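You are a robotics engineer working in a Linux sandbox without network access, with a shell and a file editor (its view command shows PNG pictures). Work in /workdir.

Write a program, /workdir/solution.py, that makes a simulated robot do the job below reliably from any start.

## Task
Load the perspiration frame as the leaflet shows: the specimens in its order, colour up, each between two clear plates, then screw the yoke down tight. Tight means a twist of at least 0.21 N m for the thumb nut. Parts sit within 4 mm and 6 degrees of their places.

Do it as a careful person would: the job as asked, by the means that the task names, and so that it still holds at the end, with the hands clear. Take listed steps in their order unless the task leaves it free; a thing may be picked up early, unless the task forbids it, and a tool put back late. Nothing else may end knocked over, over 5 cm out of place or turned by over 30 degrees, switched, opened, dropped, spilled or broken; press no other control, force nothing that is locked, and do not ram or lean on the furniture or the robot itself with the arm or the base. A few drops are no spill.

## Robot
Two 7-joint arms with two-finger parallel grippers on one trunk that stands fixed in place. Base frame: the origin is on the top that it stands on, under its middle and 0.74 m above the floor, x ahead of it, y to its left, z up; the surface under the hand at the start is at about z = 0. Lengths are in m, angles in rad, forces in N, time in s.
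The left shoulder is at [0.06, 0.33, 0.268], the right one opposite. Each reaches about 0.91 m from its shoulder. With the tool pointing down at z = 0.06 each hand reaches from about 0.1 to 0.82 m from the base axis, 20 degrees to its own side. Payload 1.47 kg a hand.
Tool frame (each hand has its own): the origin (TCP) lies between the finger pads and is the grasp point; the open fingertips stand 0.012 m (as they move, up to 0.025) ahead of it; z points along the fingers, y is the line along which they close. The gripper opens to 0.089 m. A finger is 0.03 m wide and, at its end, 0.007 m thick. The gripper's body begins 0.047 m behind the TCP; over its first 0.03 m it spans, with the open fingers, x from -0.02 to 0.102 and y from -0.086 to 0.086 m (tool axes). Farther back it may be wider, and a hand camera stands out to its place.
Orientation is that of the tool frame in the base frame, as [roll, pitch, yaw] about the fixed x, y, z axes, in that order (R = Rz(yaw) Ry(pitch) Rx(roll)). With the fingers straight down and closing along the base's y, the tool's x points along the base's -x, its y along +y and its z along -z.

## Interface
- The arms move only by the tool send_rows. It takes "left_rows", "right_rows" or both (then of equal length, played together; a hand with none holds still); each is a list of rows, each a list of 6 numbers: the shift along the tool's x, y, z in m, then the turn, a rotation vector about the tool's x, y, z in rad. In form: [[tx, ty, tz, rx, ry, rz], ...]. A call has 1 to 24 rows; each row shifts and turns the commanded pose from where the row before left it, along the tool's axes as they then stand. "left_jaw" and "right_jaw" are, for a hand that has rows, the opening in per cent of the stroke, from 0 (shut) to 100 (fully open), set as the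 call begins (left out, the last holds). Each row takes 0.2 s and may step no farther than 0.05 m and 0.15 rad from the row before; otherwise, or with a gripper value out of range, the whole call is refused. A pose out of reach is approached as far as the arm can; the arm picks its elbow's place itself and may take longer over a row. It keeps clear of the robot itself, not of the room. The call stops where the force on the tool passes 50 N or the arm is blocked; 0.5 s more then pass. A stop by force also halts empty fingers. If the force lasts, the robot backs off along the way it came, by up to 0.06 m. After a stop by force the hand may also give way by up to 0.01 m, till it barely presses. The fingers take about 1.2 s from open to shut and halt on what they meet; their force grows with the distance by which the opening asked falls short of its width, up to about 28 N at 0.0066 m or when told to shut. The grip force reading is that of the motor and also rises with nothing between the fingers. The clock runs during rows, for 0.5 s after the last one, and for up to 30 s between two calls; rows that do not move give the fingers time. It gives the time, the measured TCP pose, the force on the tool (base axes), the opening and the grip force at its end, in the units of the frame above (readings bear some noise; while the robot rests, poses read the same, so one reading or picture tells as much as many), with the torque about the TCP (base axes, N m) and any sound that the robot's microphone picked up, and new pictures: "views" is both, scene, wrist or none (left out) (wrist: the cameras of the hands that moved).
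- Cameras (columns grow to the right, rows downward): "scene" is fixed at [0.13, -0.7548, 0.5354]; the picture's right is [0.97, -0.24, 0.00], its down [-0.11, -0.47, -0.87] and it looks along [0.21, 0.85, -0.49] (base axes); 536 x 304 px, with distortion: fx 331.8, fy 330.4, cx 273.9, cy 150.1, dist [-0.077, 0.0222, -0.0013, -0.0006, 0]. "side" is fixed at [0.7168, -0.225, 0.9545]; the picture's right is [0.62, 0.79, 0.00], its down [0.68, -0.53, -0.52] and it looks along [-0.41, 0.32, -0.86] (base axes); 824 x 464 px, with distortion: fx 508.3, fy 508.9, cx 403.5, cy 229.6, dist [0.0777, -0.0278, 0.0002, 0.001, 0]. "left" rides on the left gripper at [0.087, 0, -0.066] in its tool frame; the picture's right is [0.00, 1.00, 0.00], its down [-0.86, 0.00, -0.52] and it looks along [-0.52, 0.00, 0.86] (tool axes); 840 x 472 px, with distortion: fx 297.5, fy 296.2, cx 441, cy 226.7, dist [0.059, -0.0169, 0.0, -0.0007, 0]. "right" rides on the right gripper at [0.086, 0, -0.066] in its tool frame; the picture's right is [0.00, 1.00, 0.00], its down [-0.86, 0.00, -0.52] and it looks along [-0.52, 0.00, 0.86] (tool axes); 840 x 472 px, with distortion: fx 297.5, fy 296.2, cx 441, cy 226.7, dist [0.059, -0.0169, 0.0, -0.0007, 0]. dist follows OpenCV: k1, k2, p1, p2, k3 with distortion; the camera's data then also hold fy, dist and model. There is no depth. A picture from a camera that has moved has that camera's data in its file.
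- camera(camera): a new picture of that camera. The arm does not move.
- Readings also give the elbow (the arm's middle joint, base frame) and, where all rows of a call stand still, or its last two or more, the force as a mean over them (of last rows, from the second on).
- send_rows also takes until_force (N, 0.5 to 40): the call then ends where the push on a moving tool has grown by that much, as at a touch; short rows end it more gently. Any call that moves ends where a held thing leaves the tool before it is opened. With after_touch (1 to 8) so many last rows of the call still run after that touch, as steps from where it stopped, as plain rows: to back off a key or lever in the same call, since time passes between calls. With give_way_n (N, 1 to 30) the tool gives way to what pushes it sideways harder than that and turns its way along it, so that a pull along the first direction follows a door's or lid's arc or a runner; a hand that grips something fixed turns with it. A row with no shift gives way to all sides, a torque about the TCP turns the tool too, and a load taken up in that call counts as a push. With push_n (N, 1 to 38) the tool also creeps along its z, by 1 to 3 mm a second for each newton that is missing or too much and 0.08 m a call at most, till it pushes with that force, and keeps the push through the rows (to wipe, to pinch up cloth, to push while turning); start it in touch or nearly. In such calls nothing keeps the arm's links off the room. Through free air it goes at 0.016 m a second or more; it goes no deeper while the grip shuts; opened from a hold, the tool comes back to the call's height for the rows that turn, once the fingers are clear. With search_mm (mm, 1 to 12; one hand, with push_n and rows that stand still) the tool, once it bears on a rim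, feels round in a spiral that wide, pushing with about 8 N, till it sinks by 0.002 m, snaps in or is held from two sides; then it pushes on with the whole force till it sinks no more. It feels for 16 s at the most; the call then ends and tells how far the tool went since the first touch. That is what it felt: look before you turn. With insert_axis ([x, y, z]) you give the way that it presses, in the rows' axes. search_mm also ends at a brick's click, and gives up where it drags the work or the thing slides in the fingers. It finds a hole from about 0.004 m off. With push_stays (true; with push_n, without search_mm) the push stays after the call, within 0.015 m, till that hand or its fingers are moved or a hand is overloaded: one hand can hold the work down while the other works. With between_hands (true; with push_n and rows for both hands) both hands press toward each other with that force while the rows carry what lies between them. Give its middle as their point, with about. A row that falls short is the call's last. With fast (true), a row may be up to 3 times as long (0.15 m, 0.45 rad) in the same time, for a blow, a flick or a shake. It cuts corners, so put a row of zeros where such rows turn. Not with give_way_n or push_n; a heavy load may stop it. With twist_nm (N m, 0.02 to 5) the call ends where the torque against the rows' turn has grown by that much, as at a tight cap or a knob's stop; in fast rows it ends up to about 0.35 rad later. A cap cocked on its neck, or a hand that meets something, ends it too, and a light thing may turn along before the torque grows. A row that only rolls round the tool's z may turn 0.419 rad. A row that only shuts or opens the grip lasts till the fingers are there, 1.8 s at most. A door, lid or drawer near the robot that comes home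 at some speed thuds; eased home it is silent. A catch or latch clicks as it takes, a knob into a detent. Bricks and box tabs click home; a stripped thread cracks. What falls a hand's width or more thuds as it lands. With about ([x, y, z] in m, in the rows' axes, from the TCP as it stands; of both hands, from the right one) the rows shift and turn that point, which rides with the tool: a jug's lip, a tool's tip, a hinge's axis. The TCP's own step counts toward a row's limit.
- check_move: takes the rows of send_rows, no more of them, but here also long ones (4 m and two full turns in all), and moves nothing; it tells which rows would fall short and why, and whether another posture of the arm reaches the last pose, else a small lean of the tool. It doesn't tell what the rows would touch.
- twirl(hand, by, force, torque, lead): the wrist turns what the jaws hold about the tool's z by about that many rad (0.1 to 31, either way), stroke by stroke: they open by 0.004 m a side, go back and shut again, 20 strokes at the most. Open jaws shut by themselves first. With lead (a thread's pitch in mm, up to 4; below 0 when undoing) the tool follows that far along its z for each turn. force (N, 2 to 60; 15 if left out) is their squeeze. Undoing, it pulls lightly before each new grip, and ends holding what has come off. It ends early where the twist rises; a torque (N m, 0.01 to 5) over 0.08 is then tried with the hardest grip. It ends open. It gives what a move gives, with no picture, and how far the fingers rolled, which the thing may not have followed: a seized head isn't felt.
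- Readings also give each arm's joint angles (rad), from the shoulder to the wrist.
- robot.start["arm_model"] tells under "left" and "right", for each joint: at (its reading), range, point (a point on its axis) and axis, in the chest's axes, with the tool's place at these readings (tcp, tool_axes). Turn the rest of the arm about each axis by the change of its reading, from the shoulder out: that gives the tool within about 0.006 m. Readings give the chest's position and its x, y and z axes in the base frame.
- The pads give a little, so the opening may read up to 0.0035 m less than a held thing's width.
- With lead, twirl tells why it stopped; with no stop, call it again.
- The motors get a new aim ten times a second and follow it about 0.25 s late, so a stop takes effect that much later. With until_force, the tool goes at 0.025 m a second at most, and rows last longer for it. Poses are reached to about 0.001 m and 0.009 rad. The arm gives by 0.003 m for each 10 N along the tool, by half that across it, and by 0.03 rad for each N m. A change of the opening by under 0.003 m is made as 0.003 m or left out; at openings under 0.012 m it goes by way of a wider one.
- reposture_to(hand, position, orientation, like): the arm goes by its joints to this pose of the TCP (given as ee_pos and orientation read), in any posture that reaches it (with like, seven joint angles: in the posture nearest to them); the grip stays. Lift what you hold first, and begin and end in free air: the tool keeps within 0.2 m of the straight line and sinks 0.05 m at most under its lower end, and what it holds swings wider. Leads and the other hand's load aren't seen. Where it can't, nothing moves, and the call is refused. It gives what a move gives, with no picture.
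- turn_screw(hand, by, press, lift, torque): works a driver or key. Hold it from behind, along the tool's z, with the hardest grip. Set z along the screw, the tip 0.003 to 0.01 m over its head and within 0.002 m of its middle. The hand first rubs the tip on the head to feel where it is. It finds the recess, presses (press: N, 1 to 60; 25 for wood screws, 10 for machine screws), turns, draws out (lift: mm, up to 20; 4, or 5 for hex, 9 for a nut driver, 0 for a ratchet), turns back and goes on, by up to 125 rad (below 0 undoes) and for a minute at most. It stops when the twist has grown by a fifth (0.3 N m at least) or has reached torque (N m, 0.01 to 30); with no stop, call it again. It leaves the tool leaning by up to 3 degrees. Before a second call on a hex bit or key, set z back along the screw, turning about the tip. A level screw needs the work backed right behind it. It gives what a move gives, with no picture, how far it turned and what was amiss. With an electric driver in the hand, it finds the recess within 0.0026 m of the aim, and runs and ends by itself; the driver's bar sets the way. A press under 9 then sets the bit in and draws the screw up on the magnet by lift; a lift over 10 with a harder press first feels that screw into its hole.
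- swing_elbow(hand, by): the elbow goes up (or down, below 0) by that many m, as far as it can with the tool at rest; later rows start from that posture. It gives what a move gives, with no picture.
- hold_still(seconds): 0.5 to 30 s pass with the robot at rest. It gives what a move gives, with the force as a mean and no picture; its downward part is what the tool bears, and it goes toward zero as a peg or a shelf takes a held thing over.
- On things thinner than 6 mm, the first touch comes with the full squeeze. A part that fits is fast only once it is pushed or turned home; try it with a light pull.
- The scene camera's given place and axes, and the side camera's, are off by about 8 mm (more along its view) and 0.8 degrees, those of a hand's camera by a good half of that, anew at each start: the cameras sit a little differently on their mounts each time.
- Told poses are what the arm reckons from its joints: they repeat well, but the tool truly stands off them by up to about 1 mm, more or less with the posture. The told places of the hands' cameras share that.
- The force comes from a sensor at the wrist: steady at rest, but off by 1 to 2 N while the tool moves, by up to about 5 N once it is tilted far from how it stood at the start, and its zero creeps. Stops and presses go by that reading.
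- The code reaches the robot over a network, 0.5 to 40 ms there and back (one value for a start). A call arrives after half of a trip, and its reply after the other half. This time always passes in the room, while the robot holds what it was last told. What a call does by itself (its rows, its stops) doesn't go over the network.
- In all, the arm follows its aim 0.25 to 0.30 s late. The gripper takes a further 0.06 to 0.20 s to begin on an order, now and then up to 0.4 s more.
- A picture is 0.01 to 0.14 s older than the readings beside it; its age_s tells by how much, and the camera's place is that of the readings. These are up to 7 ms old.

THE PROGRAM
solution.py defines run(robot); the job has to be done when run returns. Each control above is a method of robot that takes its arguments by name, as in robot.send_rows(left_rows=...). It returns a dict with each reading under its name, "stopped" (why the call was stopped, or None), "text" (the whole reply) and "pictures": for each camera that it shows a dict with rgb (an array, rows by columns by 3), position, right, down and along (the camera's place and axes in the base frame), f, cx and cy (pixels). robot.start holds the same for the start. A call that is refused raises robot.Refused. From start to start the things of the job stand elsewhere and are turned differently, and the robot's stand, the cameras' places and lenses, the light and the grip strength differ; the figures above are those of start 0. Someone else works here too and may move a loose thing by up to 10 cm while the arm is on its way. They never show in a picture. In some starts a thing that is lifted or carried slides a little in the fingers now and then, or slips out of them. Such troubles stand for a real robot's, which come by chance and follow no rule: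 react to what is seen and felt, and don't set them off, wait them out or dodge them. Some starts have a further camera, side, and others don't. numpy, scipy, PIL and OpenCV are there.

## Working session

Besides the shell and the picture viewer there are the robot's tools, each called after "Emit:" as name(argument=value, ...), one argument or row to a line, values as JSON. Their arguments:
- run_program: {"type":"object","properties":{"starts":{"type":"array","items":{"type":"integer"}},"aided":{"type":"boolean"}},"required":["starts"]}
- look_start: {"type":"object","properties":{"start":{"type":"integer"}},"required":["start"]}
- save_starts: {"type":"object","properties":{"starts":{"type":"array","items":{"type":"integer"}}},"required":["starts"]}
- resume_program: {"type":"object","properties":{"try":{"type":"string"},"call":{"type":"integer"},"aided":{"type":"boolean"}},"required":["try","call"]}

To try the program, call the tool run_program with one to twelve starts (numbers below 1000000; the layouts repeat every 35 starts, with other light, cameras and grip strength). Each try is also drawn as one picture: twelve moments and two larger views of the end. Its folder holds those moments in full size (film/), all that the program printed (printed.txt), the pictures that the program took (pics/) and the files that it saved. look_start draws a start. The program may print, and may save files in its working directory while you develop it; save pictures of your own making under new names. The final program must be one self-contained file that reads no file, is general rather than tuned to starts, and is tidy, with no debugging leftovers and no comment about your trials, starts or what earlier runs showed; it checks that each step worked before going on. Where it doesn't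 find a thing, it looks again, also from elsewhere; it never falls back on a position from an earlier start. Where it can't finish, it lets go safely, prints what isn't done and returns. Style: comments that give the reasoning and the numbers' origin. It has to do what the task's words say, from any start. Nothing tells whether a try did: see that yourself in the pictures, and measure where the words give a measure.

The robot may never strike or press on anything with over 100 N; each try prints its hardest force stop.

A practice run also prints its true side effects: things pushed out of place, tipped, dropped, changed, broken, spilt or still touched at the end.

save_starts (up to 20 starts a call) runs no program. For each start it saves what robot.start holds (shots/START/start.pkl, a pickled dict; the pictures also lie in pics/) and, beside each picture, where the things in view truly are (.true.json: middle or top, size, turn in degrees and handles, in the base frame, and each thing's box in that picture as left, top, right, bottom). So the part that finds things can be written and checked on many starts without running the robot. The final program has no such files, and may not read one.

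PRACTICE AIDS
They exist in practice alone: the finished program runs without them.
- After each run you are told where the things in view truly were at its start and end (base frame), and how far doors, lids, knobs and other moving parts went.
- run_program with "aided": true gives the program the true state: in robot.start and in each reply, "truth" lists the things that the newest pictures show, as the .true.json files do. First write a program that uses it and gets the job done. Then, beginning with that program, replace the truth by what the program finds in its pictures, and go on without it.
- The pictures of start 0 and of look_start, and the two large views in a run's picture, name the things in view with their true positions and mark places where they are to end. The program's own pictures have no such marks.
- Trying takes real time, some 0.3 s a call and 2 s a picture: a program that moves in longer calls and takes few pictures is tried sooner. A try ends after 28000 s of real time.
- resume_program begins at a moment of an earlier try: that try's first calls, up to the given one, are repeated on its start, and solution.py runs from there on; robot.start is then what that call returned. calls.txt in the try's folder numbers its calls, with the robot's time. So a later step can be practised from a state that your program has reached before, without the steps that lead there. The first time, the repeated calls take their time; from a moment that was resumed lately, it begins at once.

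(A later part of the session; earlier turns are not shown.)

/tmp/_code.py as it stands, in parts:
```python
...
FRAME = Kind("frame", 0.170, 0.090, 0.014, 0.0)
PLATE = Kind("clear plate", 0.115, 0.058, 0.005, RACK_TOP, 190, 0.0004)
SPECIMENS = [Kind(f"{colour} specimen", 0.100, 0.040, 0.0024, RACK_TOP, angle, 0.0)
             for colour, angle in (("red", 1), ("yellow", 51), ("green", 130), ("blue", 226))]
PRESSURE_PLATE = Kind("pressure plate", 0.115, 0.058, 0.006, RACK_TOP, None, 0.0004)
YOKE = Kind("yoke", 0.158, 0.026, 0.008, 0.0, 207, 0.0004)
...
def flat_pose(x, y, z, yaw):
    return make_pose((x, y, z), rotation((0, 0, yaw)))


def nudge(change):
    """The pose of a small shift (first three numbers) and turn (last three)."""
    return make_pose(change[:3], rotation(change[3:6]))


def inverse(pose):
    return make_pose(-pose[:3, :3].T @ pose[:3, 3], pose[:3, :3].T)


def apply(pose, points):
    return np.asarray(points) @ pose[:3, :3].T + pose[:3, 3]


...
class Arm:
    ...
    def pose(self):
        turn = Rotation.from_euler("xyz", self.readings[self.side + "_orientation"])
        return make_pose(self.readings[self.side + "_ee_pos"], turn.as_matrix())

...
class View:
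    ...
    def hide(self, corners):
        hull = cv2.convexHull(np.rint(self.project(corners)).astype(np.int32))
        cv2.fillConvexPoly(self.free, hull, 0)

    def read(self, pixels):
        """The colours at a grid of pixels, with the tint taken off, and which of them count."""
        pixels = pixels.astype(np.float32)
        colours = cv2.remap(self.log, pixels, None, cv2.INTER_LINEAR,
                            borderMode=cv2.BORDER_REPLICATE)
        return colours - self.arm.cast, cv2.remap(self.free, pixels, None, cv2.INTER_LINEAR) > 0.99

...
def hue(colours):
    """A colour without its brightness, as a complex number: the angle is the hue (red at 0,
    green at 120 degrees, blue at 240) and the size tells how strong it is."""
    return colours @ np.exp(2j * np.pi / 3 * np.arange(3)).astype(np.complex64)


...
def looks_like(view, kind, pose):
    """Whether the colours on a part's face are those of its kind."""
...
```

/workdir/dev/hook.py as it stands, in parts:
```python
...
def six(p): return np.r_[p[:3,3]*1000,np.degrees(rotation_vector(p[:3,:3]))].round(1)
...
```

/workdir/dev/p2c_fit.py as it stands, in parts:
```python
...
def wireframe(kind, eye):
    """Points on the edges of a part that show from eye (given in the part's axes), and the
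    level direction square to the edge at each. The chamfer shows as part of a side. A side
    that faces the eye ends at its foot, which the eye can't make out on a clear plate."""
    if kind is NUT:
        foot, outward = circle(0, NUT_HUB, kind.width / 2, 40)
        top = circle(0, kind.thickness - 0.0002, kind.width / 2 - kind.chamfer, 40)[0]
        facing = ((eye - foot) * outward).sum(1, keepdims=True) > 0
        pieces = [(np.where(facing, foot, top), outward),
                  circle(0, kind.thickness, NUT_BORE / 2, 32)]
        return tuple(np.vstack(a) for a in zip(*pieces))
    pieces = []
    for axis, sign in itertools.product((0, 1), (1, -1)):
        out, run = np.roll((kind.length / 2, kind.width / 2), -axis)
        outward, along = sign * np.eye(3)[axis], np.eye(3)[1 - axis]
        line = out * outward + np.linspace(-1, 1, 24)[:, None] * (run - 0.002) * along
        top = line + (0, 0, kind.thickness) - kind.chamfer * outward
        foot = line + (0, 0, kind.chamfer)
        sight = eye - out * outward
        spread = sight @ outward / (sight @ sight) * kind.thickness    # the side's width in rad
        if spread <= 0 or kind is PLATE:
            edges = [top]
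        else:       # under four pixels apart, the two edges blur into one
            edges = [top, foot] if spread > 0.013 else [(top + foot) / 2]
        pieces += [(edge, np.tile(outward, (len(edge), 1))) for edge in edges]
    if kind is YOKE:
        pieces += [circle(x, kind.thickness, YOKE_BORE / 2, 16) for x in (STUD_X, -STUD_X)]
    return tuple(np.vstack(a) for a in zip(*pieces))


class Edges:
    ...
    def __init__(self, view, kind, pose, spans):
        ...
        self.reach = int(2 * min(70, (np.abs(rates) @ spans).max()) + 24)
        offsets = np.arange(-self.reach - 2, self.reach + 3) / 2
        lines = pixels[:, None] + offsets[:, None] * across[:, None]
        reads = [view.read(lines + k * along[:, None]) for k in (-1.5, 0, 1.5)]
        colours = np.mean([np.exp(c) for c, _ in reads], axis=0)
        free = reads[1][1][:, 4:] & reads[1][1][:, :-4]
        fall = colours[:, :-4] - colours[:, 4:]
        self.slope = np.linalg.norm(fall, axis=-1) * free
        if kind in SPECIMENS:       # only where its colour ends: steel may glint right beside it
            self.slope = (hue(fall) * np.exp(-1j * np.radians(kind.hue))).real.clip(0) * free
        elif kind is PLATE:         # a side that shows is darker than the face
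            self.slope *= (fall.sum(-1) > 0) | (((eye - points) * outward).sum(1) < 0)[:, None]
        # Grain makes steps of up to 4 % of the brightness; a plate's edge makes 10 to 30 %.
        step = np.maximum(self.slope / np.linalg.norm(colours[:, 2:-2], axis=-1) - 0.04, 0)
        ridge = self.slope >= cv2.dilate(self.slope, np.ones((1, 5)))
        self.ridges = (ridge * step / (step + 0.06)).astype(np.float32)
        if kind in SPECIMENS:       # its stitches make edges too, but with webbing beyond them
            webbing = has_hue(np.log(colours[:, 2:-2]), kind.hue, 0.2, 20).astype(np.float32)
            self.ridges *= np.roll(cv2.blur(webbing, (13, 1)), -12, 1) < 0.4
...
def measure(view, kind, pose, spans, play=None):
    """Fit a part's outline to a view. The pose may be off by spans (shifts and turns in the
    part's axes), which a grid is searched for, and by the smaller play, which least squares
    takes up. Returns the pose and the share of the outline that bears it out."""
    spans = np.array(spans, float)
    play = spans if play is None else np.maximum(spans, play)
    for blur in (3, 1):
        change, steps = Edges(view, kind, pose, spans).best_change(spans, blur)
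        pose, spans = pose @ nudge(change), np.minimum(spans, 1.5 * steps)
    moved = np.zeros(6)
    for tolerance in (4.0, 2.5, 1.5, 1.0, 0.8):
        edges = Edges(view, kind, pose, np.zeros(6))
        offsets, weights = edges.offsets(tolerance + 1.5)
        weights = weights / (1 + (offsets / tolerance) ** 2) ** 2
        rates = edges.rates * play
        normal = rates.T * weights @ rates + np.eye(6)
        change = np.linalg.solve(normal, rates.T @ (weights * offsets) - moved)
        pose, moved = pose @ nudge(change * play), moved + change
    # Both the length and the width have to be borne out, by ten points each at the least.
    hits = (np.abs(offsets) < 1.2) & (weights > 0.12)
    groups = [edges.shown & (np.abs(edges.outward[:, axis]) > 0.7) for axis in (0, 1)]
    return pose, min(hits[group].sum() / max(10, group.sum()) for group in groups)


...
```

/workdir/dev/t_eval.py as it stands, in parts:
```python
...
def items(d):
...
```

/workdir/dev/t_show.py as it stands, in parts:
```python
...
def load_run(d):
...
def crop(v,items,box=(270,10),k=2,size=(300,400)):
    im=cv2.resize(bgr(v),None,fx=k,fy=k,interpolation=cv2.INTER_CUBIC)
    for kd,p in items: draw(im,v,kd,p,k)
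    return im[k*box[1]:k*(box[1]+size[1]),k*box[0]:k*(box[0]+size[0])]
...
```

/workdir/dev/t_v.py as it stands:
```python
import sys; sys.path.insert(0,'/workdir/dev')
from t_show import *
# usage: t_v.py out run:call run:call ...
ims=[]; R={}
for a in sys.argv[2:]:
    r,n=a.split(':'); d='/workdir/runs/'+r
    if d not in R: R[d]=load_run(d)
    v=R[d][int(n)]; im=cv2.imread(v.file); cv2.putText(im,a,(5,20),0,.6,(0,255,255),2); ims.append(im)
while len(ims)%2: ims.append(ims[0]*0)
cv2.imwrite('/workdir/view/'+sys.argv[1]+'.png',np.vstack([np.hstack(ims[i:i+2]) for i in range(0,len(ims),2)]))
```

```bash
cd /workdir && python3 - <<'E'
import re
p='dev/p2c_fit.py'; s=open(p).read()
s=s.replace("line = out * outward + np.linspace(-1, 1, 24)[:, None] * (run - 0.002) * along",
"count = 44 if kind is FRAME else 24         # of a loaded frame only the corners may show\n        line = out * outward + np.linspace(-1, 1, count)[:, None] * (run - 0.002) * along")
s=s.replace("hits[group].sum() / max(10, group.sum())","hits[group].sum() / max(8, group.sum())").replace("by ten points each","by eight points each")
open(p,'w').write(s)
E
cat > dev/t_frame.py <<'E'
import sys; sys.path.insert(0,'/workdir/dev')
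from t_show import *
import itertools,copy
def corners(length, width, low, high):
    return np.array(list(itertools.product((length / 2, -length / 2), (width / 2, -width / 2), (low, high))))
def tp(t,z=None):
    return flat_pose(*t['centre'][:2], t['foot_top_z'][0] if z is None else z, np.radians(t['yaw']))
rng=np.random.default_rng(0); res={}
for d in sorted(glob.glob('/workdir/runs/02[1234]_start*')):
    try: V=load_run(d)
    except Exception as e: continue
    for n,v in V.items():
        tr=v.meta['truth'] or []; F=[t for t in tr if t['name']=='frame base']
        if not F or v.meta['tag'] not in('over_frame','grip_nut','lay','seat','lower','set_down','place'): continue
        F=tp(F[0],0)
        if np.linalg.norm((v.tool-F)[:2,3])>0.1: continue
        near=[t for t in tr if np.hypot(*(np.array(t['centre'][:2])-F[:2,3]))<0.07 and t['name']!='frame base']
        Y=[t for t in near if t['name']=='yoke bar' and t['centre'][2]<.085]
        guess=F@nudge((*rng.normal(0,.001,2),0,0,0,rng.normal(0,.005)))
        if Y:
            for t in near:
                if t['name']=='thumb nut': v.hide(apply(tp(t),corners(.032,.032,0,.018)))
            v.hide(apply(guess,corners(.117,.060,.014,.055))); v.hide(apply(guess,corners(.160,.028,.0706,.0786)))
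            q,s=measure(v,FRAME,guess,(.006,.006,0,0,0,.04),(0,0,.002,0,0,0))
            print(d[-10:],n,v.meta['tag'],round(s,2),six(inverse(F)@q)[:3])
            continue
        held=[t for t in near if t['centre'][2]>.095]; st=[t['foot_top_z'][1] for t in near if t['centre'][2]<.085]
        if not held: continue
        h=held[0]; K={'acrylic plate':PLATE,'pressure plate':PRESSURE_PLATE,'yoke bar':YOKE}.get(h['name'])
        H=tp(h)
        if K is None: K=max(SPECIMENS,key=lambda k:looks_like(v,k,H))
        p,sp=measure(v,K,H,(.003,.002,0,0,0,0),(0,.002,.002,.005,.005,.01))
        if sp<.55: continue
        v.hide(apply(H,corners(h['size'][0]+.004,h['size'][1]+.004,0,min(h['size'][2],.008)+.002)))
        top=min(max(st+[.014]),.055)
        if top>.015: v.hide(apply(guess,corners(.117,.060,.014,top)))
        for mode,(z,t) in enumerate(((0,0),(.002,0),(.002,.002),(.002,.006))):
            q,s=measure(v,FRAME,guess,(.006,.006,0,0,0,.04),(0,0,z,t,t,0))
            e=(apply(q,(0,0,.1))-apply(F,(0,0,.1)))-(p-H)[:3,3]
            res.setdefault((d[-10:],mode),[]).append(np.r_[s,inverse(v.tool)[:3,:3]@e*1000])
allr={}
for k,r in res.items():
    r=np.array(r); allr.setdefault(k[1],[]).append(r)
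    if k[1] in(0,3): print(k,len(r),'mean',r.mean(0),'max',np.abs(r).max(0)[1:])
for m,r in allr.items(): r=np.vstack(r); print(m,len(r),'rms',np.sqrt((r**2).mean(0))[1:],'max',np.abs(r).max(0)[1:])
E
python3 dev/t_frame.py
```

```text
024_start1 468 lay 0.99 [ 0.6  -0.83 -0.29]
024_start1 480 over_frame 1.0 [ 0.52 -0.5  -0.07]
024_start1 488 grip_nut 1.0 [-0.07 -1.3  -0.14]
024_start1 495 grip_nut 0.05 [0.57 0.2  0.43]
024_start2 477 lay 1.0 [ 0.35 -0.68  0.47]
024_start2 489 over_frame 0.99 [-0.42 -0.54  0.21]
024_start2 497 grip_nut 0.97 [-0.37 -0.52  0.11]
024_start2 504 grip_nut 0.97 [ 0.65 -0.61 -1.31]
024_start2 511 grip_nut 0.97 [-0.3  -0.59  0.2 ]
024_start2 518 grip_nut 0.75 [-0.55 -0.31  0.35]
024_start2 535 over_frame 0.96 [-0.4  -0.86 -0.79]
024_start2 543 grip_nut 1.0 [-0.46 -0.68 -0.64]
024_start2 551 grip_nut 1.0 [-0.72 -0.92 -0.56]
024_start2 558 grip_nut 1.0 [ 0.08 -1.37  0.23]
024_start2 566 grip_nut 0.99 [-0.18 -0.69 -0.49]
024_start2 573 grip_nut 0.99 [ 0.12 -0.58 -0.13]
024_start2 580 grip_nut 1.0 [ 0.03 -0.14 -0.01]
024_start2 588 grip_nut 0.62 [-0.09 -0.79 -0.74]
024_start2 595 grip_nut 0.32 [ 0.57 -1.85 -0.06]
024_start5 503 lay 0.99 [0.09 0.24 0.3 ]
024_start5 518 over_frame 0.97 [0.26 0.18 0.71]
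024_start5 526 grip_nut 0.97 [0.67 0.23 0.6 ]
024_start5 533 grip_nut 1.0 [-0.27  0.32 -0.01]
024_start5 540 grip_nut 1.0 [-0.34  0.4  -0.23]
024_start5 604 over_frame 1.0 [-0.02  0.38 -0.29]
024_start5 612 grip_nut 0.97 [-0.15  0.73  0.03]
024_start5 619 grip_nut 1.0 [-0.1   0.28 -0.23]
024_start5 626 grip_nut 0.75 [-0.21  0.68  0.42]
024_start5 633 grip_nut 1.0 [-0.18  0.45  0.08]
024_start5 640 grip_nut 0.97 [ 0.42 -0.07  0.66]
024_start5 647 grip_nut 0.46 [-0.09  5.68  0.  ]
024_start7 486 lay 1.0 [0.62 0.72 0.34]
024_start7 498 over_frame 1.0 [0.32 0.94 0.  ]
024_start7 506 grip_nut 1.0 [0.28 0.81 0.02]
024_start7 513 grip_nut 0.75 [-0.03  0.46 -0.23]
024_start7 520 grip_nut 1.0 [0.79 0.72 0.81]
024_start7 540 over_frame 1.0 [-0.01  0.15  0.25]
024_start7 557 over_frame 0.99 [0.27 0.16 0.14]
('024_start1', 0) 9 mean [ 0.98  0.22  0.28 -0.24] max [2.14 1.18 1.52]
('024_start1', 3) 9 mean [ 0.98  0.18  0.29 -0.34] max [2.13 1.23 2.04]
('024_start2', 0) 12 mean [ 0.98 -0.49 -0.55  0.61] max [1.44 1.31 1.32]
('024_start2', 3) 12 mean [ 0.99 -0.37 -0.56  0.75] max [1.47 1.32 1.54]
('024_start3', 0) 7 mean [0.81 1.19 0.38 1.63] max [2.14 0.73 2.79]
('024_start3', 3) 7 mean [ 0.97  1.09 -0.02 -0.04] max [1.96 0.73 1.42]
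('024_start5', 0) 10 mean [ 0.98  0.59 -0.11  0.18] max [1.46 0.95 1.09]
('024_start5', 3) 10 mean [ 0.98  0.57 -0.12 -0.07] max [1.44 0.96 0.94]
('024_start6', 0) 6 mean [ 0.94 -0.12  0.08  0.61] max [1.36 0.24 1.08]
('024_start6', 3) 6 mean [ 0.97 -0.08  0.02  0.19] max [1.45 0.3  0.79]
('024_start7', 0) 11 mean [ 0.97 -0.24 -0.08  0.08] max [1.74 1.26 0.65]
('024_start7', 3) 11 mean [ 0.98 -0.2  -0.09  0.19] max [1.7  1.27 0.89]
0 55 rms [0.97 0.67 0.89] max [2.14 1.31 2.79]
1 55 rms [0.97 0.68 0.77] max [2.13 1.32 2.  ]
2 55 rms [0.97 0.68 0.77] max [2.13 1.32 2.01]
3 55 rms [0.96 0.68 0.77] max [2.13 1.32 2.04]
```

```bash
cd /workdir && grep -E "calibrated|LAY|aim|laid|inspect|lowered" runs/024_start1/log.txt | cut -c1-190 | head -52; python3 dev/t_v.py a 024_start1:52 024_start1:188 024_start1:411 024_start1:145
```

```text
[24] LAY clear plate
[40] calibrated left 0.2822351042322118 [-2.8  0.5 -5.2 -0.4 -0.1  0. ] [188.4  -7.7   0.    0.    0.   86.3]
[52]   aim 0.55 [ 0.4 -0.5 -0.1  0.   0.  -0.1] 0.48 [ 0.6 -0.5  0.7 -0.1 -1.1 -0.2] | true [-0.8  0.7] foot -0.4 yaw 0.0 tilt 0
[80]   lowered [-0.2  0.1  0.4 -0.   0.   0.1]
[83]   laid | true [ 0.1 -0.1] foot 0.0 yaw 0.6 tilt 0
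[83] LAY red specimen
[98] calibrated right 0.3107675031609281 [-2.1  2.6  0.3 -0.2  0.2  0.2] [189.1  -6.9   0.    0.    0.   86.8]
[110]   aim 0.96 [ 0.4  0.1 -1.   0.   0.1 -0. ] 0.96 [ 0.5  0.1 -1.1  0.1  0.1 -0. ] | true [-0.2  0.3] foot 1.4 yaw 0.1 tilt 0
[126]   lowered [-0.4  0.4  1.   0.1 -0.4  0.2]
[129]   laid | true [ 1.  -1.1] foot 0.0 yaw 0.3 tilt 0
[130]   inspect 0.85 [ 1.9 -1.1 -1.4  0.   0.  -0. ] | true [-0.7  0.2] foot 1.4 yaw 0.2 tilt 0
[130] LAY clear plate
[145]   aim 0.55 [-0.2 -0.5  0.   0.   0.1 -0.2] 0.52 [ 0.  -0.6  0.9  0.1 -1.1 -0.3] | true [-0.4  0.2] foot -0.0 yaw 0.5 tilt 0
[172]   lowered [ 0.1  0.2 -0.2  0.   0.1  0.1]
[175]   laid | true [-0.8  0.5] foot -0.4 yaw 0.6 tilt 0
[176]   inspect 0.69 [ 2.6 -1.1 -1.1  0.   0.  -0.1] | true [-1.1 -0.2] foot 1.1 yaw 0.8 tilt 0
[176] LAY blue specimen
[188]   aim 0.46 [ 0.6 -0.5 -0.5  0.  -0.  -0.2] 0.46 [ 0.8 -0.5 -1.   0.   0.  -0.3] | true [-0.9 -0.2] foot 0.0 yaw -0.1 tilt 0
[203]   lowered [-0.5  0.   0.4  0.  -0.  -0.2]
[206]   laid | true [-1.5  0.4] foot -0.4 yaw -0.3 tilt 0
[207]   inspect 0.33 [-0.9  0.7 -0.1  0.   0.  -0.4] | true [-0.8 -0.4] foot -0.3 yaw 0.0 tilt 0
[207] LAY clear plate
[219]   aim 0.77 [ 0.3 -0.4 -0.2  0.1  0.2 -0. ] 0.77 [ 0.3 -0.4 -0.1  0.3  0.3  0. ] | true [-0.6  0.5] foot 0.2 yaw 0.7 tilt 0
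[245]   lowered [-0.3  0.2 -0.5 -0.   0.1 -0.3]
[248]   laid | true [-0.9  0.4] foot 0.2 yaw -0.4 tilt 0
[249]   inspect 0.08 [ 5.8 -9.   0.   0.   0.  -0.3] | true [-4.5  7.9] foot -7.4 yaw 0.9 tilt 0
[249] LAY yellow specimen
[265]   aim 0.89 [ 0.7  0.2 -1.  -0.1  0.1  0.2] 0.89 [ 0.8  0.2 -1.3 -0.2 -0.   0.2] | true [-0.  -0.3] foot 0.5 yaw -0.4 tilt 1
[279]   lowered [-0.6  0.4  0.3  0.1 -0.  -0.1]
[282]   laid | true [1. 0.] foot 0.2 yaw -0.8 tilt 0
[283]   inspect 0.85 [ 0.4 -0.3 -1.6  0.   0.  -0.3] | true [0.5 0.4] foot 1.8 yaw -0.4 tilt 0
[283] LAY clear plate
[295]   aim 0.9 [ 1.   0.2 -0.2 -0.   0.3 -0.2] 0.93 [ 1.   0.2 -0.1 -0.1  0.4 -0.3] | true [0.1 0.2] foot 0.7 yaw -0.3 tilt 0
[322]   lowered [-0.3 -1.1 -0.6  0.2  0.3 -0.2]
[325]   laid | true [-0.2  2. ] foot -0.2 yaw 0.2 tilt 0
[326]   inspect 0.85 [ 0.9 -0.3 -1.5  0.   0.  -0.3] | true [0.4 0.5] foot 1.7 yaw -0.5 tilt 0
[326] LAY green specimen
[338]   aim 0.79 [ 2.   0.2 -1.1 -0.   0.2 -0. ] 0.94 [ 2.1  0.2 -1.4 -0.   0.3 -0. ] | true [-0.7 -0.1] foot 0.2 yaw 0.3 tilt 1
[350]   lowered [-0.2 -0.1  1.  -0.   0.1  0.2]
[353]   laid | true [0.9 0. ] foot -0.2 yaw 0.2 tilt 0
[354]   inspect 0.12 [ 1.7 -0.5 -0.   0.   0.   0.2] | true [-0.7  0.6] foot -0.2 yaw 0.0 tilt 0
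[354] LAY clear plate
[372]   aim 0.74 [-0.1 -0.4 -0.2  0.   0.1 -0.2] 0.74 [-0.1 -0.5 -0.2  0.   0.1 -0.3] | true [-0.1  0.5] foot -0.3 yaw 0.3 tilt 0
[395]   lowered [ 0.2 -0.2 -0.2  0.1  0.1  0.2]
[398]   laid | true [ 0.4 -0.4] foot -0.6 yaw 0.7 tilt 0
[399]   inspect 0.0 [ 2.9  0.3  0.   0.   0.  -0.1] | true [-1.5 -0.4] foot -0.2 yaw 0.7 tilt 0
[399] LAY pressure plate
[411]   aim 0.53 [-0.5 -0.7 -0.4  0.  -0.2 -0.3] 0.56 [ 1.8 -0.7 -1.   0.2  0.6 -0.3] | true [-0.7  0.7] foot 0.1 yaw 0.9 tilt 0
[434]   lowered [ 0.   0.4 -0.9  0.1 -0.   0. ]
[437]   laid | true [0.2 0.7] foot -0.6 yaw 0.7 tilt 0
[437] LAY yoke
[451]   aim 0.92 [-0.6 -0.6  0.6  0.   0.3 -0.3] 0.94 [-0.8 -0.6  1.2  0.   0.8 -0.3] | true [0.1 0.2] foot -0.7 yaw 0.8 tilt 0
```

View /workdir/view/a.png

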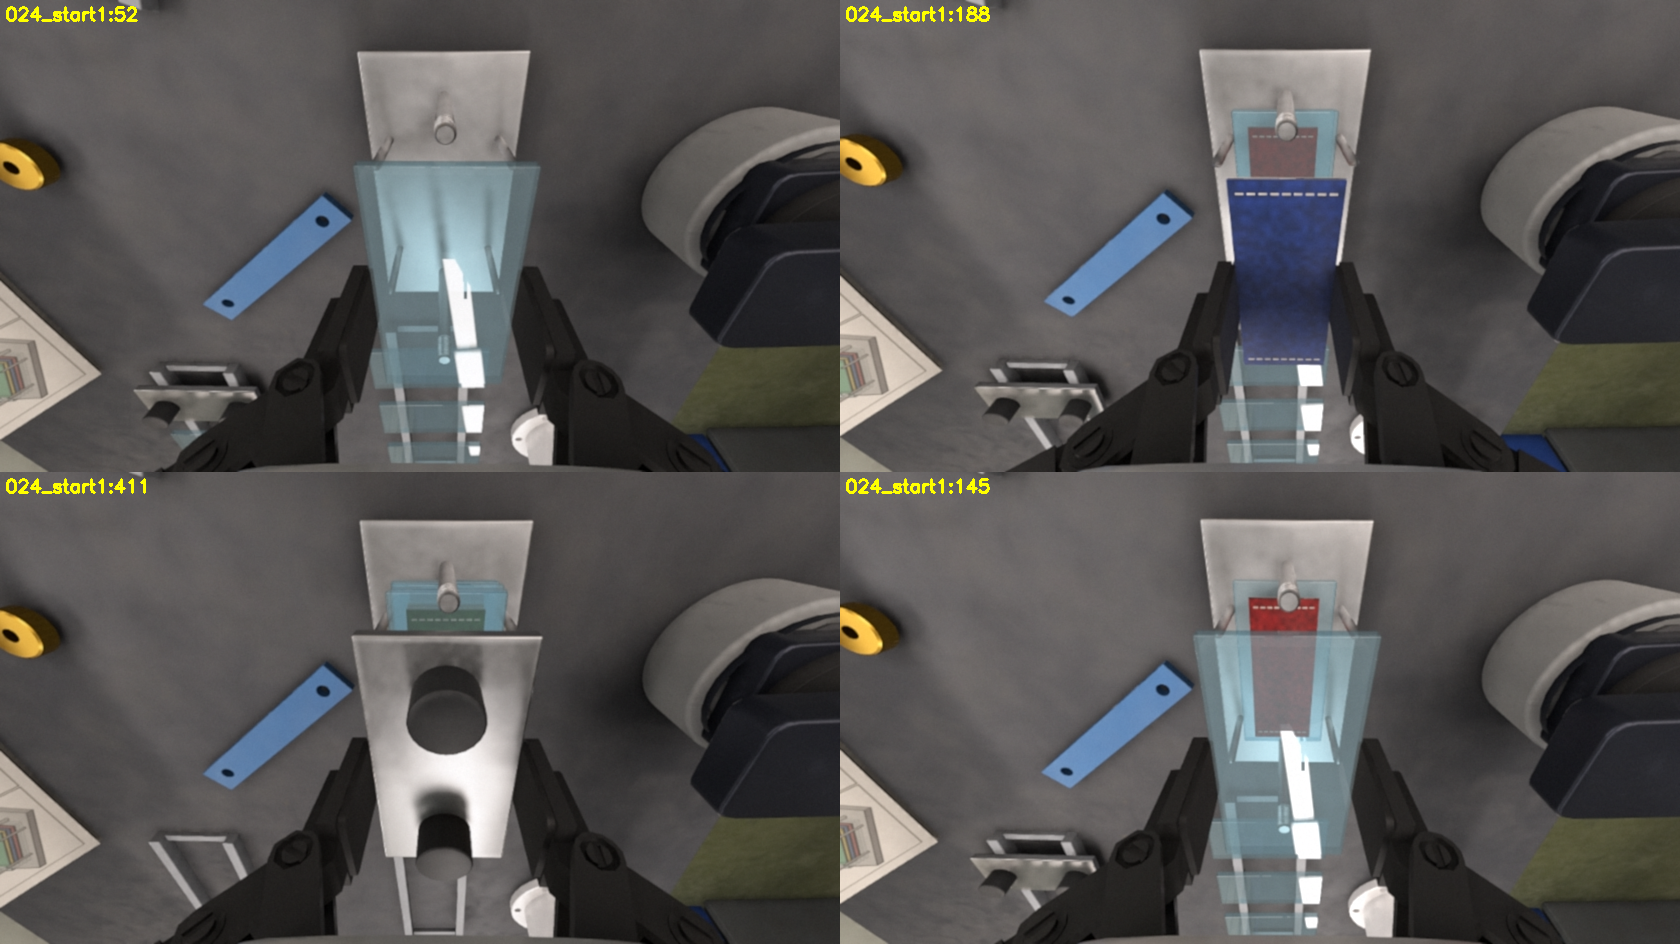

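```bash
cd /workdir && cat > dev/t_insp.py <<'E'
import sys; sys.path.insert(0,'/workdir/dev')
from t_show import *
def tp(t,z=None):
    return flat_pose(*t['centre'][:2], t['foot_top_z'][0] if z is None else z, np.radians(t['yaw']))
rng=np.random.default_rng(0); res={}; ims=[]
C=dict(zip('rygb',SPECIMENS)); order='rbyg'
for d in sorted(glob.glob('/workdir/runs/024_start*')):
    V=load_run(d)
    for n,v in V.items():
        tr=v.meta['truth'] or []; F=[t for t in tr if t['name']=='frame base']
        if not F: continue
        F=tp(F[0],0)
        S=sorted([t for t in tr if t['name']=='webbing specimen' and np.hypot(*(np.array(t['centre'][:2])-F[:2,3]))<0.03 and t['centre'][2]<.06],key=lambda t:t['centre'][2])
        if v.meta['tag']=='inspect' and S:
            t=S[-1]; k=int(round((t['centre'][2]-.0202)/.0074)); K=C[order[k]]; P=tp(t,.019+.0074*k)
            cov=any(u['name']=='acrylic plate' and 0<u['centre'][2]-t['centre'][2]<.01 and np.hypot(*(np.array(u['centre'][:2])-F[:2,3]))<0.03 for u in tr)
            for rep in range(3):
                gs=P@nudge((*rng.uniform(-.008,.008,2),0,0,0,rng.uniform(-.1,.1)))
                q,s=measure(v,K,gs,(.012,.011,0,0,0,.2),(0,0,.001,0,0,0)); e=six(inverse(P)@q)
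                res.setdefault((K.name[:4],'covered' if cov else 'bare'),[]).append((s,np.hypot(*e[:2])))
            if cov and d[-1] in '15' : ims.append(crop(v,[(K,q)],box=(340,60),k=2,size=(200,220)))
        elif v.meta['tag'] in('size_up','over_frame'):
            c=[t for t in tr if t['name']=='webbing specimen' and np.hypot(*(np.array(t['centre'][:2])-v.tool[:2,3]))<0.02 and (t['centre'][2]<.015 or t['centre'][2]>.09)]
            if not c: continue
            P=tp(c[0],.012 if c[0]['centre'][2]<.02 else c[0]['centre'][2]-.0012); K=max(SPECIMENS,key=lambda k:looks_like(v,k,P))
            q,s=measure(v,K,P@nudge((*rng.uniform(-.003,.003,2),0,0,0,0)),(.005,.005,.0035,0,0,.05),(0,0,0,.02,.02,0)); e=six(inverse(P)@q)
            res.setdefault((K.name[:4],v.meta['tag']),[]).append((s,np.hypot(*e[:2]),e[2]))
for k in sorted(res,key=lambda k:k[::-1]):
    r=np.array(res[k]); ok=r[:,0]>.55; print(k,len(r),'sure',ok.sum(),'false',(ok&(r[:,1]>2.7)).sum(),'right but unsure',(~ok&(r[:,1]<2.7)).sum(),'sup %.2f min %.2f'%(r[:,0].mean(),r[:,0].min()),'err %.2f'%r[r[:,1]<2.7,1].mean(),r[:,2:].mean(0),r[:,2:].std(0))
cv2.imwrite('/workdir/view/a.png',np.vstack([np.hstack(ims[i:i+4]) for i in (0,4)]))
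E
python3 dev/t_insp.py
```

```text
('blue', 'bare') 15 sure 3 false 0 right but unsure 12 sup 0.44 min 0.33 err 0.98 [] []
('gree', 'bare') 12 sure 3 false 0 right but unsure 9 sup 0.30 min 0.06 err 0.87 [] []
('red ', 'bare') 18 sure 18 false 0 right but unsure 0 sup 0.85 min 0.85 err 0.75 [] []
('yell', 'bare') 15 sure 15 false 0 right but unsure 0 sup 0.87 min 0.85 err 0.89 [] []
('blue', 'covered') 15 sure 0 false 0 right but unsure 0 sup 0.16 min 0.04 err nan [] []
('gree', 'covered') 12 sure 0 false 0 right but unsure 1 sup 0.00 min 0.00 err 2.54 [] []
('red ', 'covered') 18 sure 18 false 0 right but unsure 0 sup 0.80 min 0.69 err 0.71 [] []
('yell', 'covered') 12 sure 12 false 0 right but unsure 0 sup 0.87 min 0.85 err 0.55 [] []
('blue', 'over_frame') 9 sure 8 false 0 right but unsure 1 sup 0.93 min 0.48 err 1.15 [0.81] [1.52]
('gree', 'over_frame') 4 sure 4 false 0 right but unsure 0 sup 0.97 min 0.91 err 0.97 [-0.6] [0.49]
('red ', 'over_frame') 6 sure 6 false 0 right but unsure 0 sup 0.94 min 0.81 err 1.02 [-0.5] [0.57]
('yell', 'over_frame') 5 sure 5 false 0 right but unsure 0 sup 0.91 min 0.71 err 0.98 [-0.67] [0.57]
('blue', 'size_up') 12 sure 12 false 0 right but unsure 0 sup 1.00 min 1.00 err 1.03 [0.03] [0.73]
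('gree', 'size_up') 8 sure 8 false 0 right but unsure 0 sup 1.00 min 0.98 err 0.77 [-0.27] [0.38]
('red ', 'size_up') 12 sure 12 false 0 right but unsure 0 sup 1.00 min 1.00 err 1.07 [-0.04] [0.45]
('yell', 'size_up') 10 sure 10 false 0 right but unsure 0 sup 1.00 min 1.00 err 0.96 [-0.1] [0.44]/workdir/dev/t_insp.py:29: RuntimeWarning: Mean of empty slice.
  r=np.array(res[k]); ok=r[:,0]>.55; print(k,len(r),'sure',ok.sum(),'false',(ok&(r[:,1]>2.7)).sum(),'right but unsure',(~ok&(r[:,1]<2.7)).sum(),'sup %.2f min %.2f'%(r[:,0].mean(),r[:,0].min()),'err %.2f'%r[r[:,1]<2.7,1].mean(),r[:,2:].mean(0),r[:,2:].std(0))
numpy/_core/_methods.py:144: RuntimeWarning: invalid value encountered in scalar divide
  ret = ret.dtype.type(ret / rcount)
```

View /workdir/view/a.png

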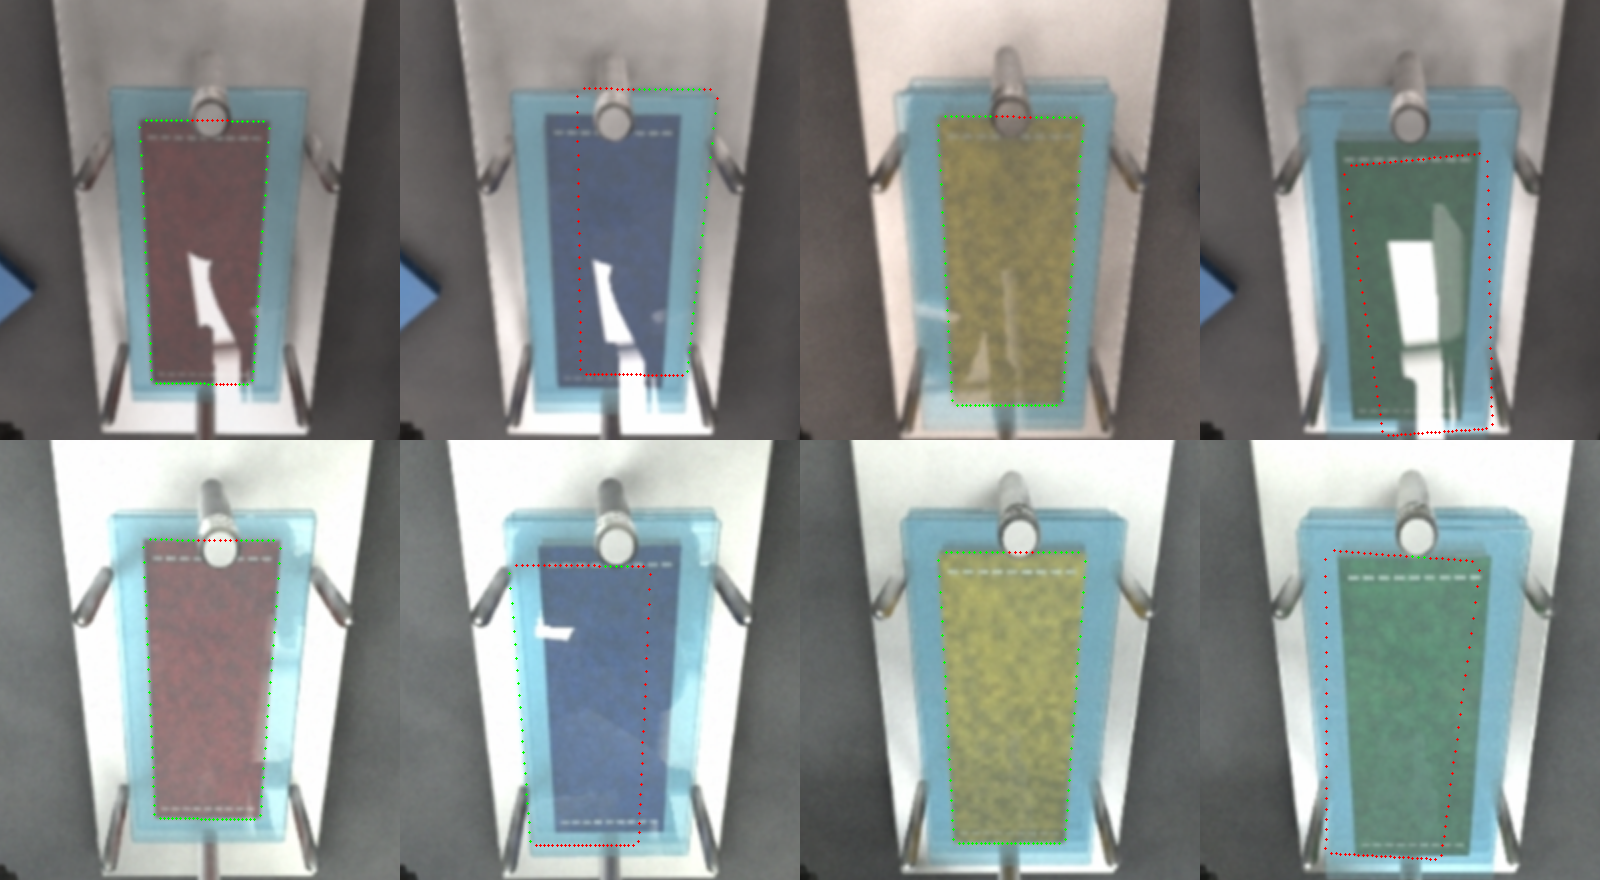

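```bash
cd /workdir && cp dev/p2c_fit.py /tmp/p2c.bak && for v in 'np.abs(hue(fall))' '1.5 * np.abs(hue(fall))'; do python3 - "$v" <<'E'
import sys
s=open('/tmp/p2c.bak').read()
s=s.replace("(hue(fall) * np.exp(-1j * np.radians(kind.hue))).real.clip(0) * free",sys.argv[1]+" * free")
open('/workdir/dev/p2c_fit.py','w').write(s)
E
echo "$v"; python3 dev/t_insp.py 2>/dev/null; done
```

```text
np.abs(hue(fall))
('blue', 'bare') 15 sure 12 false 0 right but unsure 3 sup 0.73 min 0.31 err 0.96 [] []
('gree', 'bare') 12 sure 12 false 0 right but unsure 0 sup 0.73 min 0.60 err 0.90 [] []
('red ', 'bare') 18 sure 18 false 0 right but unsure 0 sup 0.85 min 0.85 err 0.75 [] []
('yell', 'bare') 15 sure 15 false 0 right but unsure 0 sup 0.87 min 0.85 err 0.88 [] []
('blue', 'covered') 15 sure 0 false 0 right but unsure 2 sup 0.26 min 0.04 err 1.03 [] []
('gree', 'covered') 12 sure 3 false 0 right but unsure 9 sup 0.42 min 0.23 err 0.47 [] []
('red ', 'covered') 18 sure 18 false 0 right but unsure 0 sup 0.81 min 0.71 err 0.71 [] []
('yell', 'covered') 12 sure 12 false 0 right but unsure 0 sup 0.87 min 0.85 err 0.53 [] []
('blue', 'over_frame') 9 sure 9 false 0 right but unsure 0 sup 0.95 min 0.67 err 1.14 [0.82] [1.51]
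('gree', 'over_frame') 4 sure 4 false 0 right but unsure 0 sup 0.88 min 0.79 err 0.89 [-0.57] [0.49]
('red ', 'over_frame') 6 sure 6 false 0 right but unsure 0 sup 0.94 min 0.81 err 1.03 [-0.5] [0.57]
('yell', 'over_frame') 5 sure 5 false 0 right but unsure 0 sup 0.91 min 0.71 err 0.96 [-0.67] [0.57]
('blue', 'size_up') 12 sure 12 false 0 right but unsure 0 sup 1.00 min 1.00 err 1.03 [0.03] [0.73]
('gree', 'size_up') 8 sure 8 false 0 right but unsure 0 sup 1.00 min 0.98 err 0.78 [-0.28] [0.39]
('red ', 'size_up') 12 sure 12 false 0 right but unsure 0 sup 1.00 min 1.00 err 1.07 [-0.04] [0.45]
('yell', 'size_up') 10 sure 10 false 0 right but unsure 0 sup 1.00 min 1.00 err 0.96 [-0.09] [0.44]
1.5 * np.abs(hue(fall))
('blue', 'bare') 15 sure 15 false 0 right but unsure 0 sup 0.85 min 0.81 err 0.99 [] []
('gree', 'bare') 12 sure 12 false 0 right but unsure 0 sup 0.78 min 0.67 err 0.88 [] []
('red ', 'bare') 18 sure 18 false 0 right but unsure 0 sup 0.86 min 0.85 err 0.75 [] []
('yell', 'bare') 15 sure 15 false 0 right but unsure 0 sup 0.87 min 0.85 err 0.88 [] []
('blue', 'covered') 15 sure 6 false 0 right but unsure 3 sup 0.48 min 0.25 err 0.64 [] []
('gree', 'covered') 12 sure 9 false 0 right but unsure 3 sup 0.65 min 0.35 err 0.52 [] []
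('red ', 'covered') 18 sure 18 false 0 right but unsure 0 sup 0.82 min 0.73 err 0.71 [] []
('yell', 'covered') 12 sure 12 false 0 right but unsure 0 sup 0.88 min 0.85 err 0.54 [] []
('blue', 'over_frame') 9 sure 9 false 0 right but unsure 0 sup 0.99 min 0.91 err 1.14 [0.82] [1.51]
('gree', 'over_frame') 4 sure 4 false 0 right but unsure 0 sup 0.89 min 0.79 err 0.88 [-0.56] [0.49]
('red ', 'over_frame') 6 sure 6 false 0 right but unsure 0 sup 0.94 min 0.81 err 1.02 [-0.5] [0.57]
('yell', 'over_frame') 5 sure 5 false 0 right but unsure 0 sup 0.91 min 0.71 err 0.97 [-0.67] [0.57]
('blue', 'size_up') 12 sure 12 false 0 right but unsure 0 sup 1.00 min 1.00 err 1.03 [0.04] [0.73]
('gree', 'size_up') 8 sure 8 false 0 right but unsure 0 sup 1.00 min 1.00 err 0.78 [-0.28] [0.38]
('red ', 'size_up') 12 sure 12 false 0 right but unsure 0 sup 1.00 min 1.00 err 1.07 [-0.04] [0.44]
('yell', 'size_up') 10 sure 10 false 0 right but unsure 0 sup 1.00 min 1.00 err 0.95 [-0.09] [0.44]
```

```bash
cd /workdir && python3 - <<'E'
s=open('/tmp/p2c.bak').read()
old=s[s.index("        if kind in SPECIMENS:       # only where its colour ends"):s.index("        elif kind is PLATE:")]
new='''        if kind in SPECIMENS and pose[2, 3] < FRAME.thickness + 0.003:
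            self.slope = 1.5 * np.abs(hue(fall)) * free      # a rail may glint right beside it
'''
s=s.replace(old,new)
open('/workdir/dev/p2c_fit.py','w').write(s)
E
python3 dev/t_insp.py 2>/dev/null
```

```text
('blue', 'bare') 15 sure 15 false 1 right but unsure 0 sup 0.81 min 0.56 err 0.97 [] []
('gree', 'bare') 12 sure 12 false 0 right but unsure 0 sup 0.82 min 0.62 err 0.62 [] []
('red ', 'bare') 18 sure 18 false 0 right but unsure 0 sup 0.87 min 0.85 err 0.79 [] []
('yell', 'bare') 15 sure 15 false 0 right but unsure 0 sup 0.86 min 0.75 err 0.99 [] []
('blue', 'covered') 15 sure 15 false 0 right but unsure 0 sup 0.79 min 0.73 err 0.56 [] []
('gree', 'covered') 12 sure 12 false 6 right but unsure 0 sup 0.87 min 0.83 err 0.45 [] []
('red ', 'covered') 18 sure 18 false 0 right but unsure 0 sup 0.84 min 0.77 err 0.65 [] []
('yell', 'covered') 12 sure 12 false 0 right but unsure 0 sup 0.86 min 0.77 err 0.54 [] []
('blue', 'over_frame') 9 sure 8 false 0 right but unsure 1 sup 0.89 min 0.55 err 1.06 [0.33] [1.68]
('gree', 'over_frame') 4 sure 4 false 0 right but unsure 0 sup 0.89 min 0.65 err 0.71 [-0.14] [1.12]
('red ', 'over_frame') 6 sure 6 false 0 right but unsure 0 sup 0.92 min 0.79 err 1.13 [-0.61] [0.64]
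('yell', 'over_frame') 5 sure 5 false 0 right but unsure 0 sup 0.86 min 0.71 err 1.00 [0.09] [0.95]
('blue', 'size_up') 12 sure 12 false 0 right but unsure 0 sup 1.00 min 1.00 err 1.03 [0.04] [0.73]
('gree', 'size_up') 8 sure 8 false 0 right but unsure 0 sup 1.00 min 1.00 err 0.78 [-0.28] [0.38]
('red ', 'size_up') 12 sure 12 false 0 right but unsure 0 sup 1.00 min 1.00 err 1.07 [-0.04] [0.44]
('yell', 'size_up') 10 sure 10 false 0 right but unsure 0 sup 1.00 min 1.00 err 0.95 [-0.09] [0.44]
```

```bash
cd /workdir && for v in '1.5 * np.abs(hue(fall)) * free + 0.15 * self.slope' '1.5 * np.abs(hue(fall)) * free + 0.3 * self.slope' '2.5 * np.abs(hue(fall)) * free'; do python3 - "$v" <<'E'
import sys
s=open('/tmp/p2c.bak').read()
s=s.replace("(hue(fall) * np.exp(-1j * np.radians(kind.hue))).real.clip(0) * free",sys.argv[1])
open('/workdir/dev/p2c_fit.py','w').write(s)
E
echo "$v"; python3 dev/t_insp.py 2>/dev/null | grep -E "blue|gree"; done; cat dev/t_eval.py | head -40
```

```text
1.5 * np.abs(hue(fall)) * free + 0.15 * self.slope
('blue', 'bare') 15 sure 15 false 0 right but unsure 0 sup 0.86 min 0.83 err 1.00 [] []
('gree', 'bare') 12 sure 12 false 0 right but unsure 0 sup 0.86 min 0.85 err 0.74 [] []
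('blue', 'covered') 15 sure 14 false 0 right but unsure 1 sup 0.73 min 0.54 err 0.61 [] []
('gree', 'covered') 12 sure 12 false 0 right but unsure 0 sup 0.85 min 0.83 err 0.58 [] []
('blue', 'over_frame') 9 sure 9 false 0 right but unsure 0 sup 0.97 min 0.91 err 1.13 [0.88] [1.47]
('gree', 'over_frame') 4 sure 4 false 0 right but unsure 0 sup 0.86 min 0.80 err 0.68 [-0.38] [0.42]
('blue', 'size_up') 12 sure 12 false 0 right but unsure 0 sup 1.00 min 1.00 err 1.00 [0.13] [0.74]
('gree', 'size_up') 8 sure 8 false 0 right but unsure 0 sup 1.00 min 1.00 err 0.70 [-0.07] [0.37]
1.5 * np.abs(hue(fall)) * free + 0.3 * self.slope
('blue', 'bare') 15 sure 15 false 0 right but unsure 0 sup 0.86 min 0.83 err 0.96 [] []
('gree', 'bare') 12 sure 12 false 0 right but unsure 0 sup 0.86 min 0.85 err 0.68 [] []
('blue', 'covered') 15 sure 15 false 0 right but unsure 0 sup 0.77 min 0.65 err 0.60 [] []
('gree', 'covered') 12 sure 12 false 3 right but unsure 0 sup 0.87 min 0.77 err 0.61 [] []
('blue', 'over_frame') 9 sure 9 false 0 right but unsure 0 sup 0.94 min 0.86 err 1.22 [1.09] [1.44]
('gree', 'over_frame') 4 sure 4 false 0 right but unsure 0 sup 0.94 min 0.91 err 0.69 [0.01] [0.88]
('blue', 'size_up') 12 sure 12 false 0 right but unsure 0 sup 1.00 min 1.00 err 0.96 [0.23] [0.74]
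('gree', 'size_up') 8 sure 8 false 0 right but unsure 0 sup 0.99 min 0.92 err 0.69 [0.06] [0.4]
2.5 * np.abs(hue(fall)) * free
('blue', 'bare') 15 sure 15 false 0 right but unsure 0 sup 0.86 min 0.83 err 1.00 [] []
('gree', 'bare') 12 sure 12 false 0 right but unsure 0 sup 0.80 min 0.69 err 0.95 [] []
('blue', 'covered') 15 sure 13 false 0 right but unsure 1 sup 0.72 min 0.50 err 0.74 [] []
('gree', 'covered') 12 sure 12 false 0 right but unsure 0 sup 0.84 min 0.73 err 0.66 [] []
('blue', 'over_frame') 9 sure 9 false 0 right but unsure 0 sup 0.99 min 0.91 err 1.14 [0.82] [1.52]
('gree', 'over_frame') 4 sure 4 false 0 right but unsure 0 sup 0.93 min 0.81 err 0.88 [-0.56] [0.48]
('blue', 'size_up') 12 sure 12 false 0 right but unsure 0 sup 1.00 min 1.00 err 1.03 [0.04] [0.73]
('gree', 'size_up') 8 sure 8 false 0 right but unsure 0 sup 1.00 min 1.00 err 0.78 [-0.29] [0.38]
import sys; sys.path.insert(0,'/workdir/dev')
from t_show import *
import ast
K={k.name:k for k in KIT}; NM={'frame':'frame base','clear plate':'acrylic plate','pressure plate':'pressure plate','yoke':'yoke bar','thumb nut':'thumb nut'}
def tpose(v,kind,near):
    t=min([t for t in v.meta['truth'] if t['name']==NM.get(kind.name,'webbing specimen')],key=lambda t:np.linalg.norm(np.array(t['centre'])-near))
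    yaw=np.radians(t['yaw']); yaw+=np.pi*np.rint(wrap(heading(v.tool)-yaw)/np.pi)
    return flat_pose(*t['centre'][:2],t['foot_top_z'][0],yaw),t
def corners(length, width, low, high):
    return np.array(list(itertools.product((length / 2, -length / 2), (width / 2, -width / 2),(low, high))))
def items(d):
    kind=None
    for l in open(d+'/printed.txt'):
        m=re.match(r'\[(\d+)\] LAY (.*)',l)
        if m: kind=K[m[2]]; first=True
        m=re.match(r'\[(\d+)\]\s+(size|aim) ',l)
        if m:
            yield int(m[1]),m[2],kind,first
            if m[2]=='aim': first=False
if __name__=='__main__':
  rng=np.random.default_rng(0)
  for s in(1,3,5,6,7):
    d=f'runs/021_start{s}'; V=load_run(d)
    for n,what,kind,first in items(d):
        v=V[n]; p,t=tpose(v,kind,v.tool[:3,3])
        if what=='size':
            if v.tool[2,3]>.1: continue
            q,sup=measure(v,kind,p@nudge((*rng.uniform(-.002,.002,2),0,0,0,0)),(.005,.005,.0035,0,0,.05),(0,0,0,.02,.02,0))
            q2,sup2=measure(v,kind,flat_pose(*q[:2,3],.012,heading(q)),(.002,.002,0,0,0,0),(0,0,.0003,0,0,.02))
            print(s,n,'size',kind.name[:6],six(inverse(p)@q),round(sup,2),six(inverse(p)@q2)[:3],round(sup2,2))
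        else:
            g0=make_pose((0,0,fingertip(kind.width)-(.0005 if kind is PLATE else .001)),FINGERS_DOWN[:3,:3]); p0=v.tool@g0
            q,sup=measure(v,kind,p0,(.012,0,.004,0,.2,0),(0,.002,0,.01,.02,.02))
            q2,sup2=measure(v,kind,p0,(.004,0,0,0,0,0),(0,.001,.0005,.005,.005,.01))
            v.hide(apply(q,corners(kind.length+.004,kind.width+.004,0,kind.thickness+.002)))
            f,_=tpose(v,FRAME,v.tool[:3,3]); v.hide(apply(f,corners(.117,.06,.03,.03))); fq,fs=measure(v,FRAME,f,(.006,.006,0,0,0,.04))
            e=six(inverse(f)@fq)[:2]
            print(s,n,'aim ',kind.name[:6],'1st' if first else 're ','tilt',t['tilt'],'loose',six(inverse(p0)@q)[[0,1,2,4]],round(sup,2),'tight',six(inverse(p0)@q2)[[0,1,2,4]],round(sup2,2),'true',six(inverse(p0)@p)[:3],'relerr',six(inverse(p)@q)[:2]-e,six(inverse(p)@q2)[:2]-e,round(fs,2))
```

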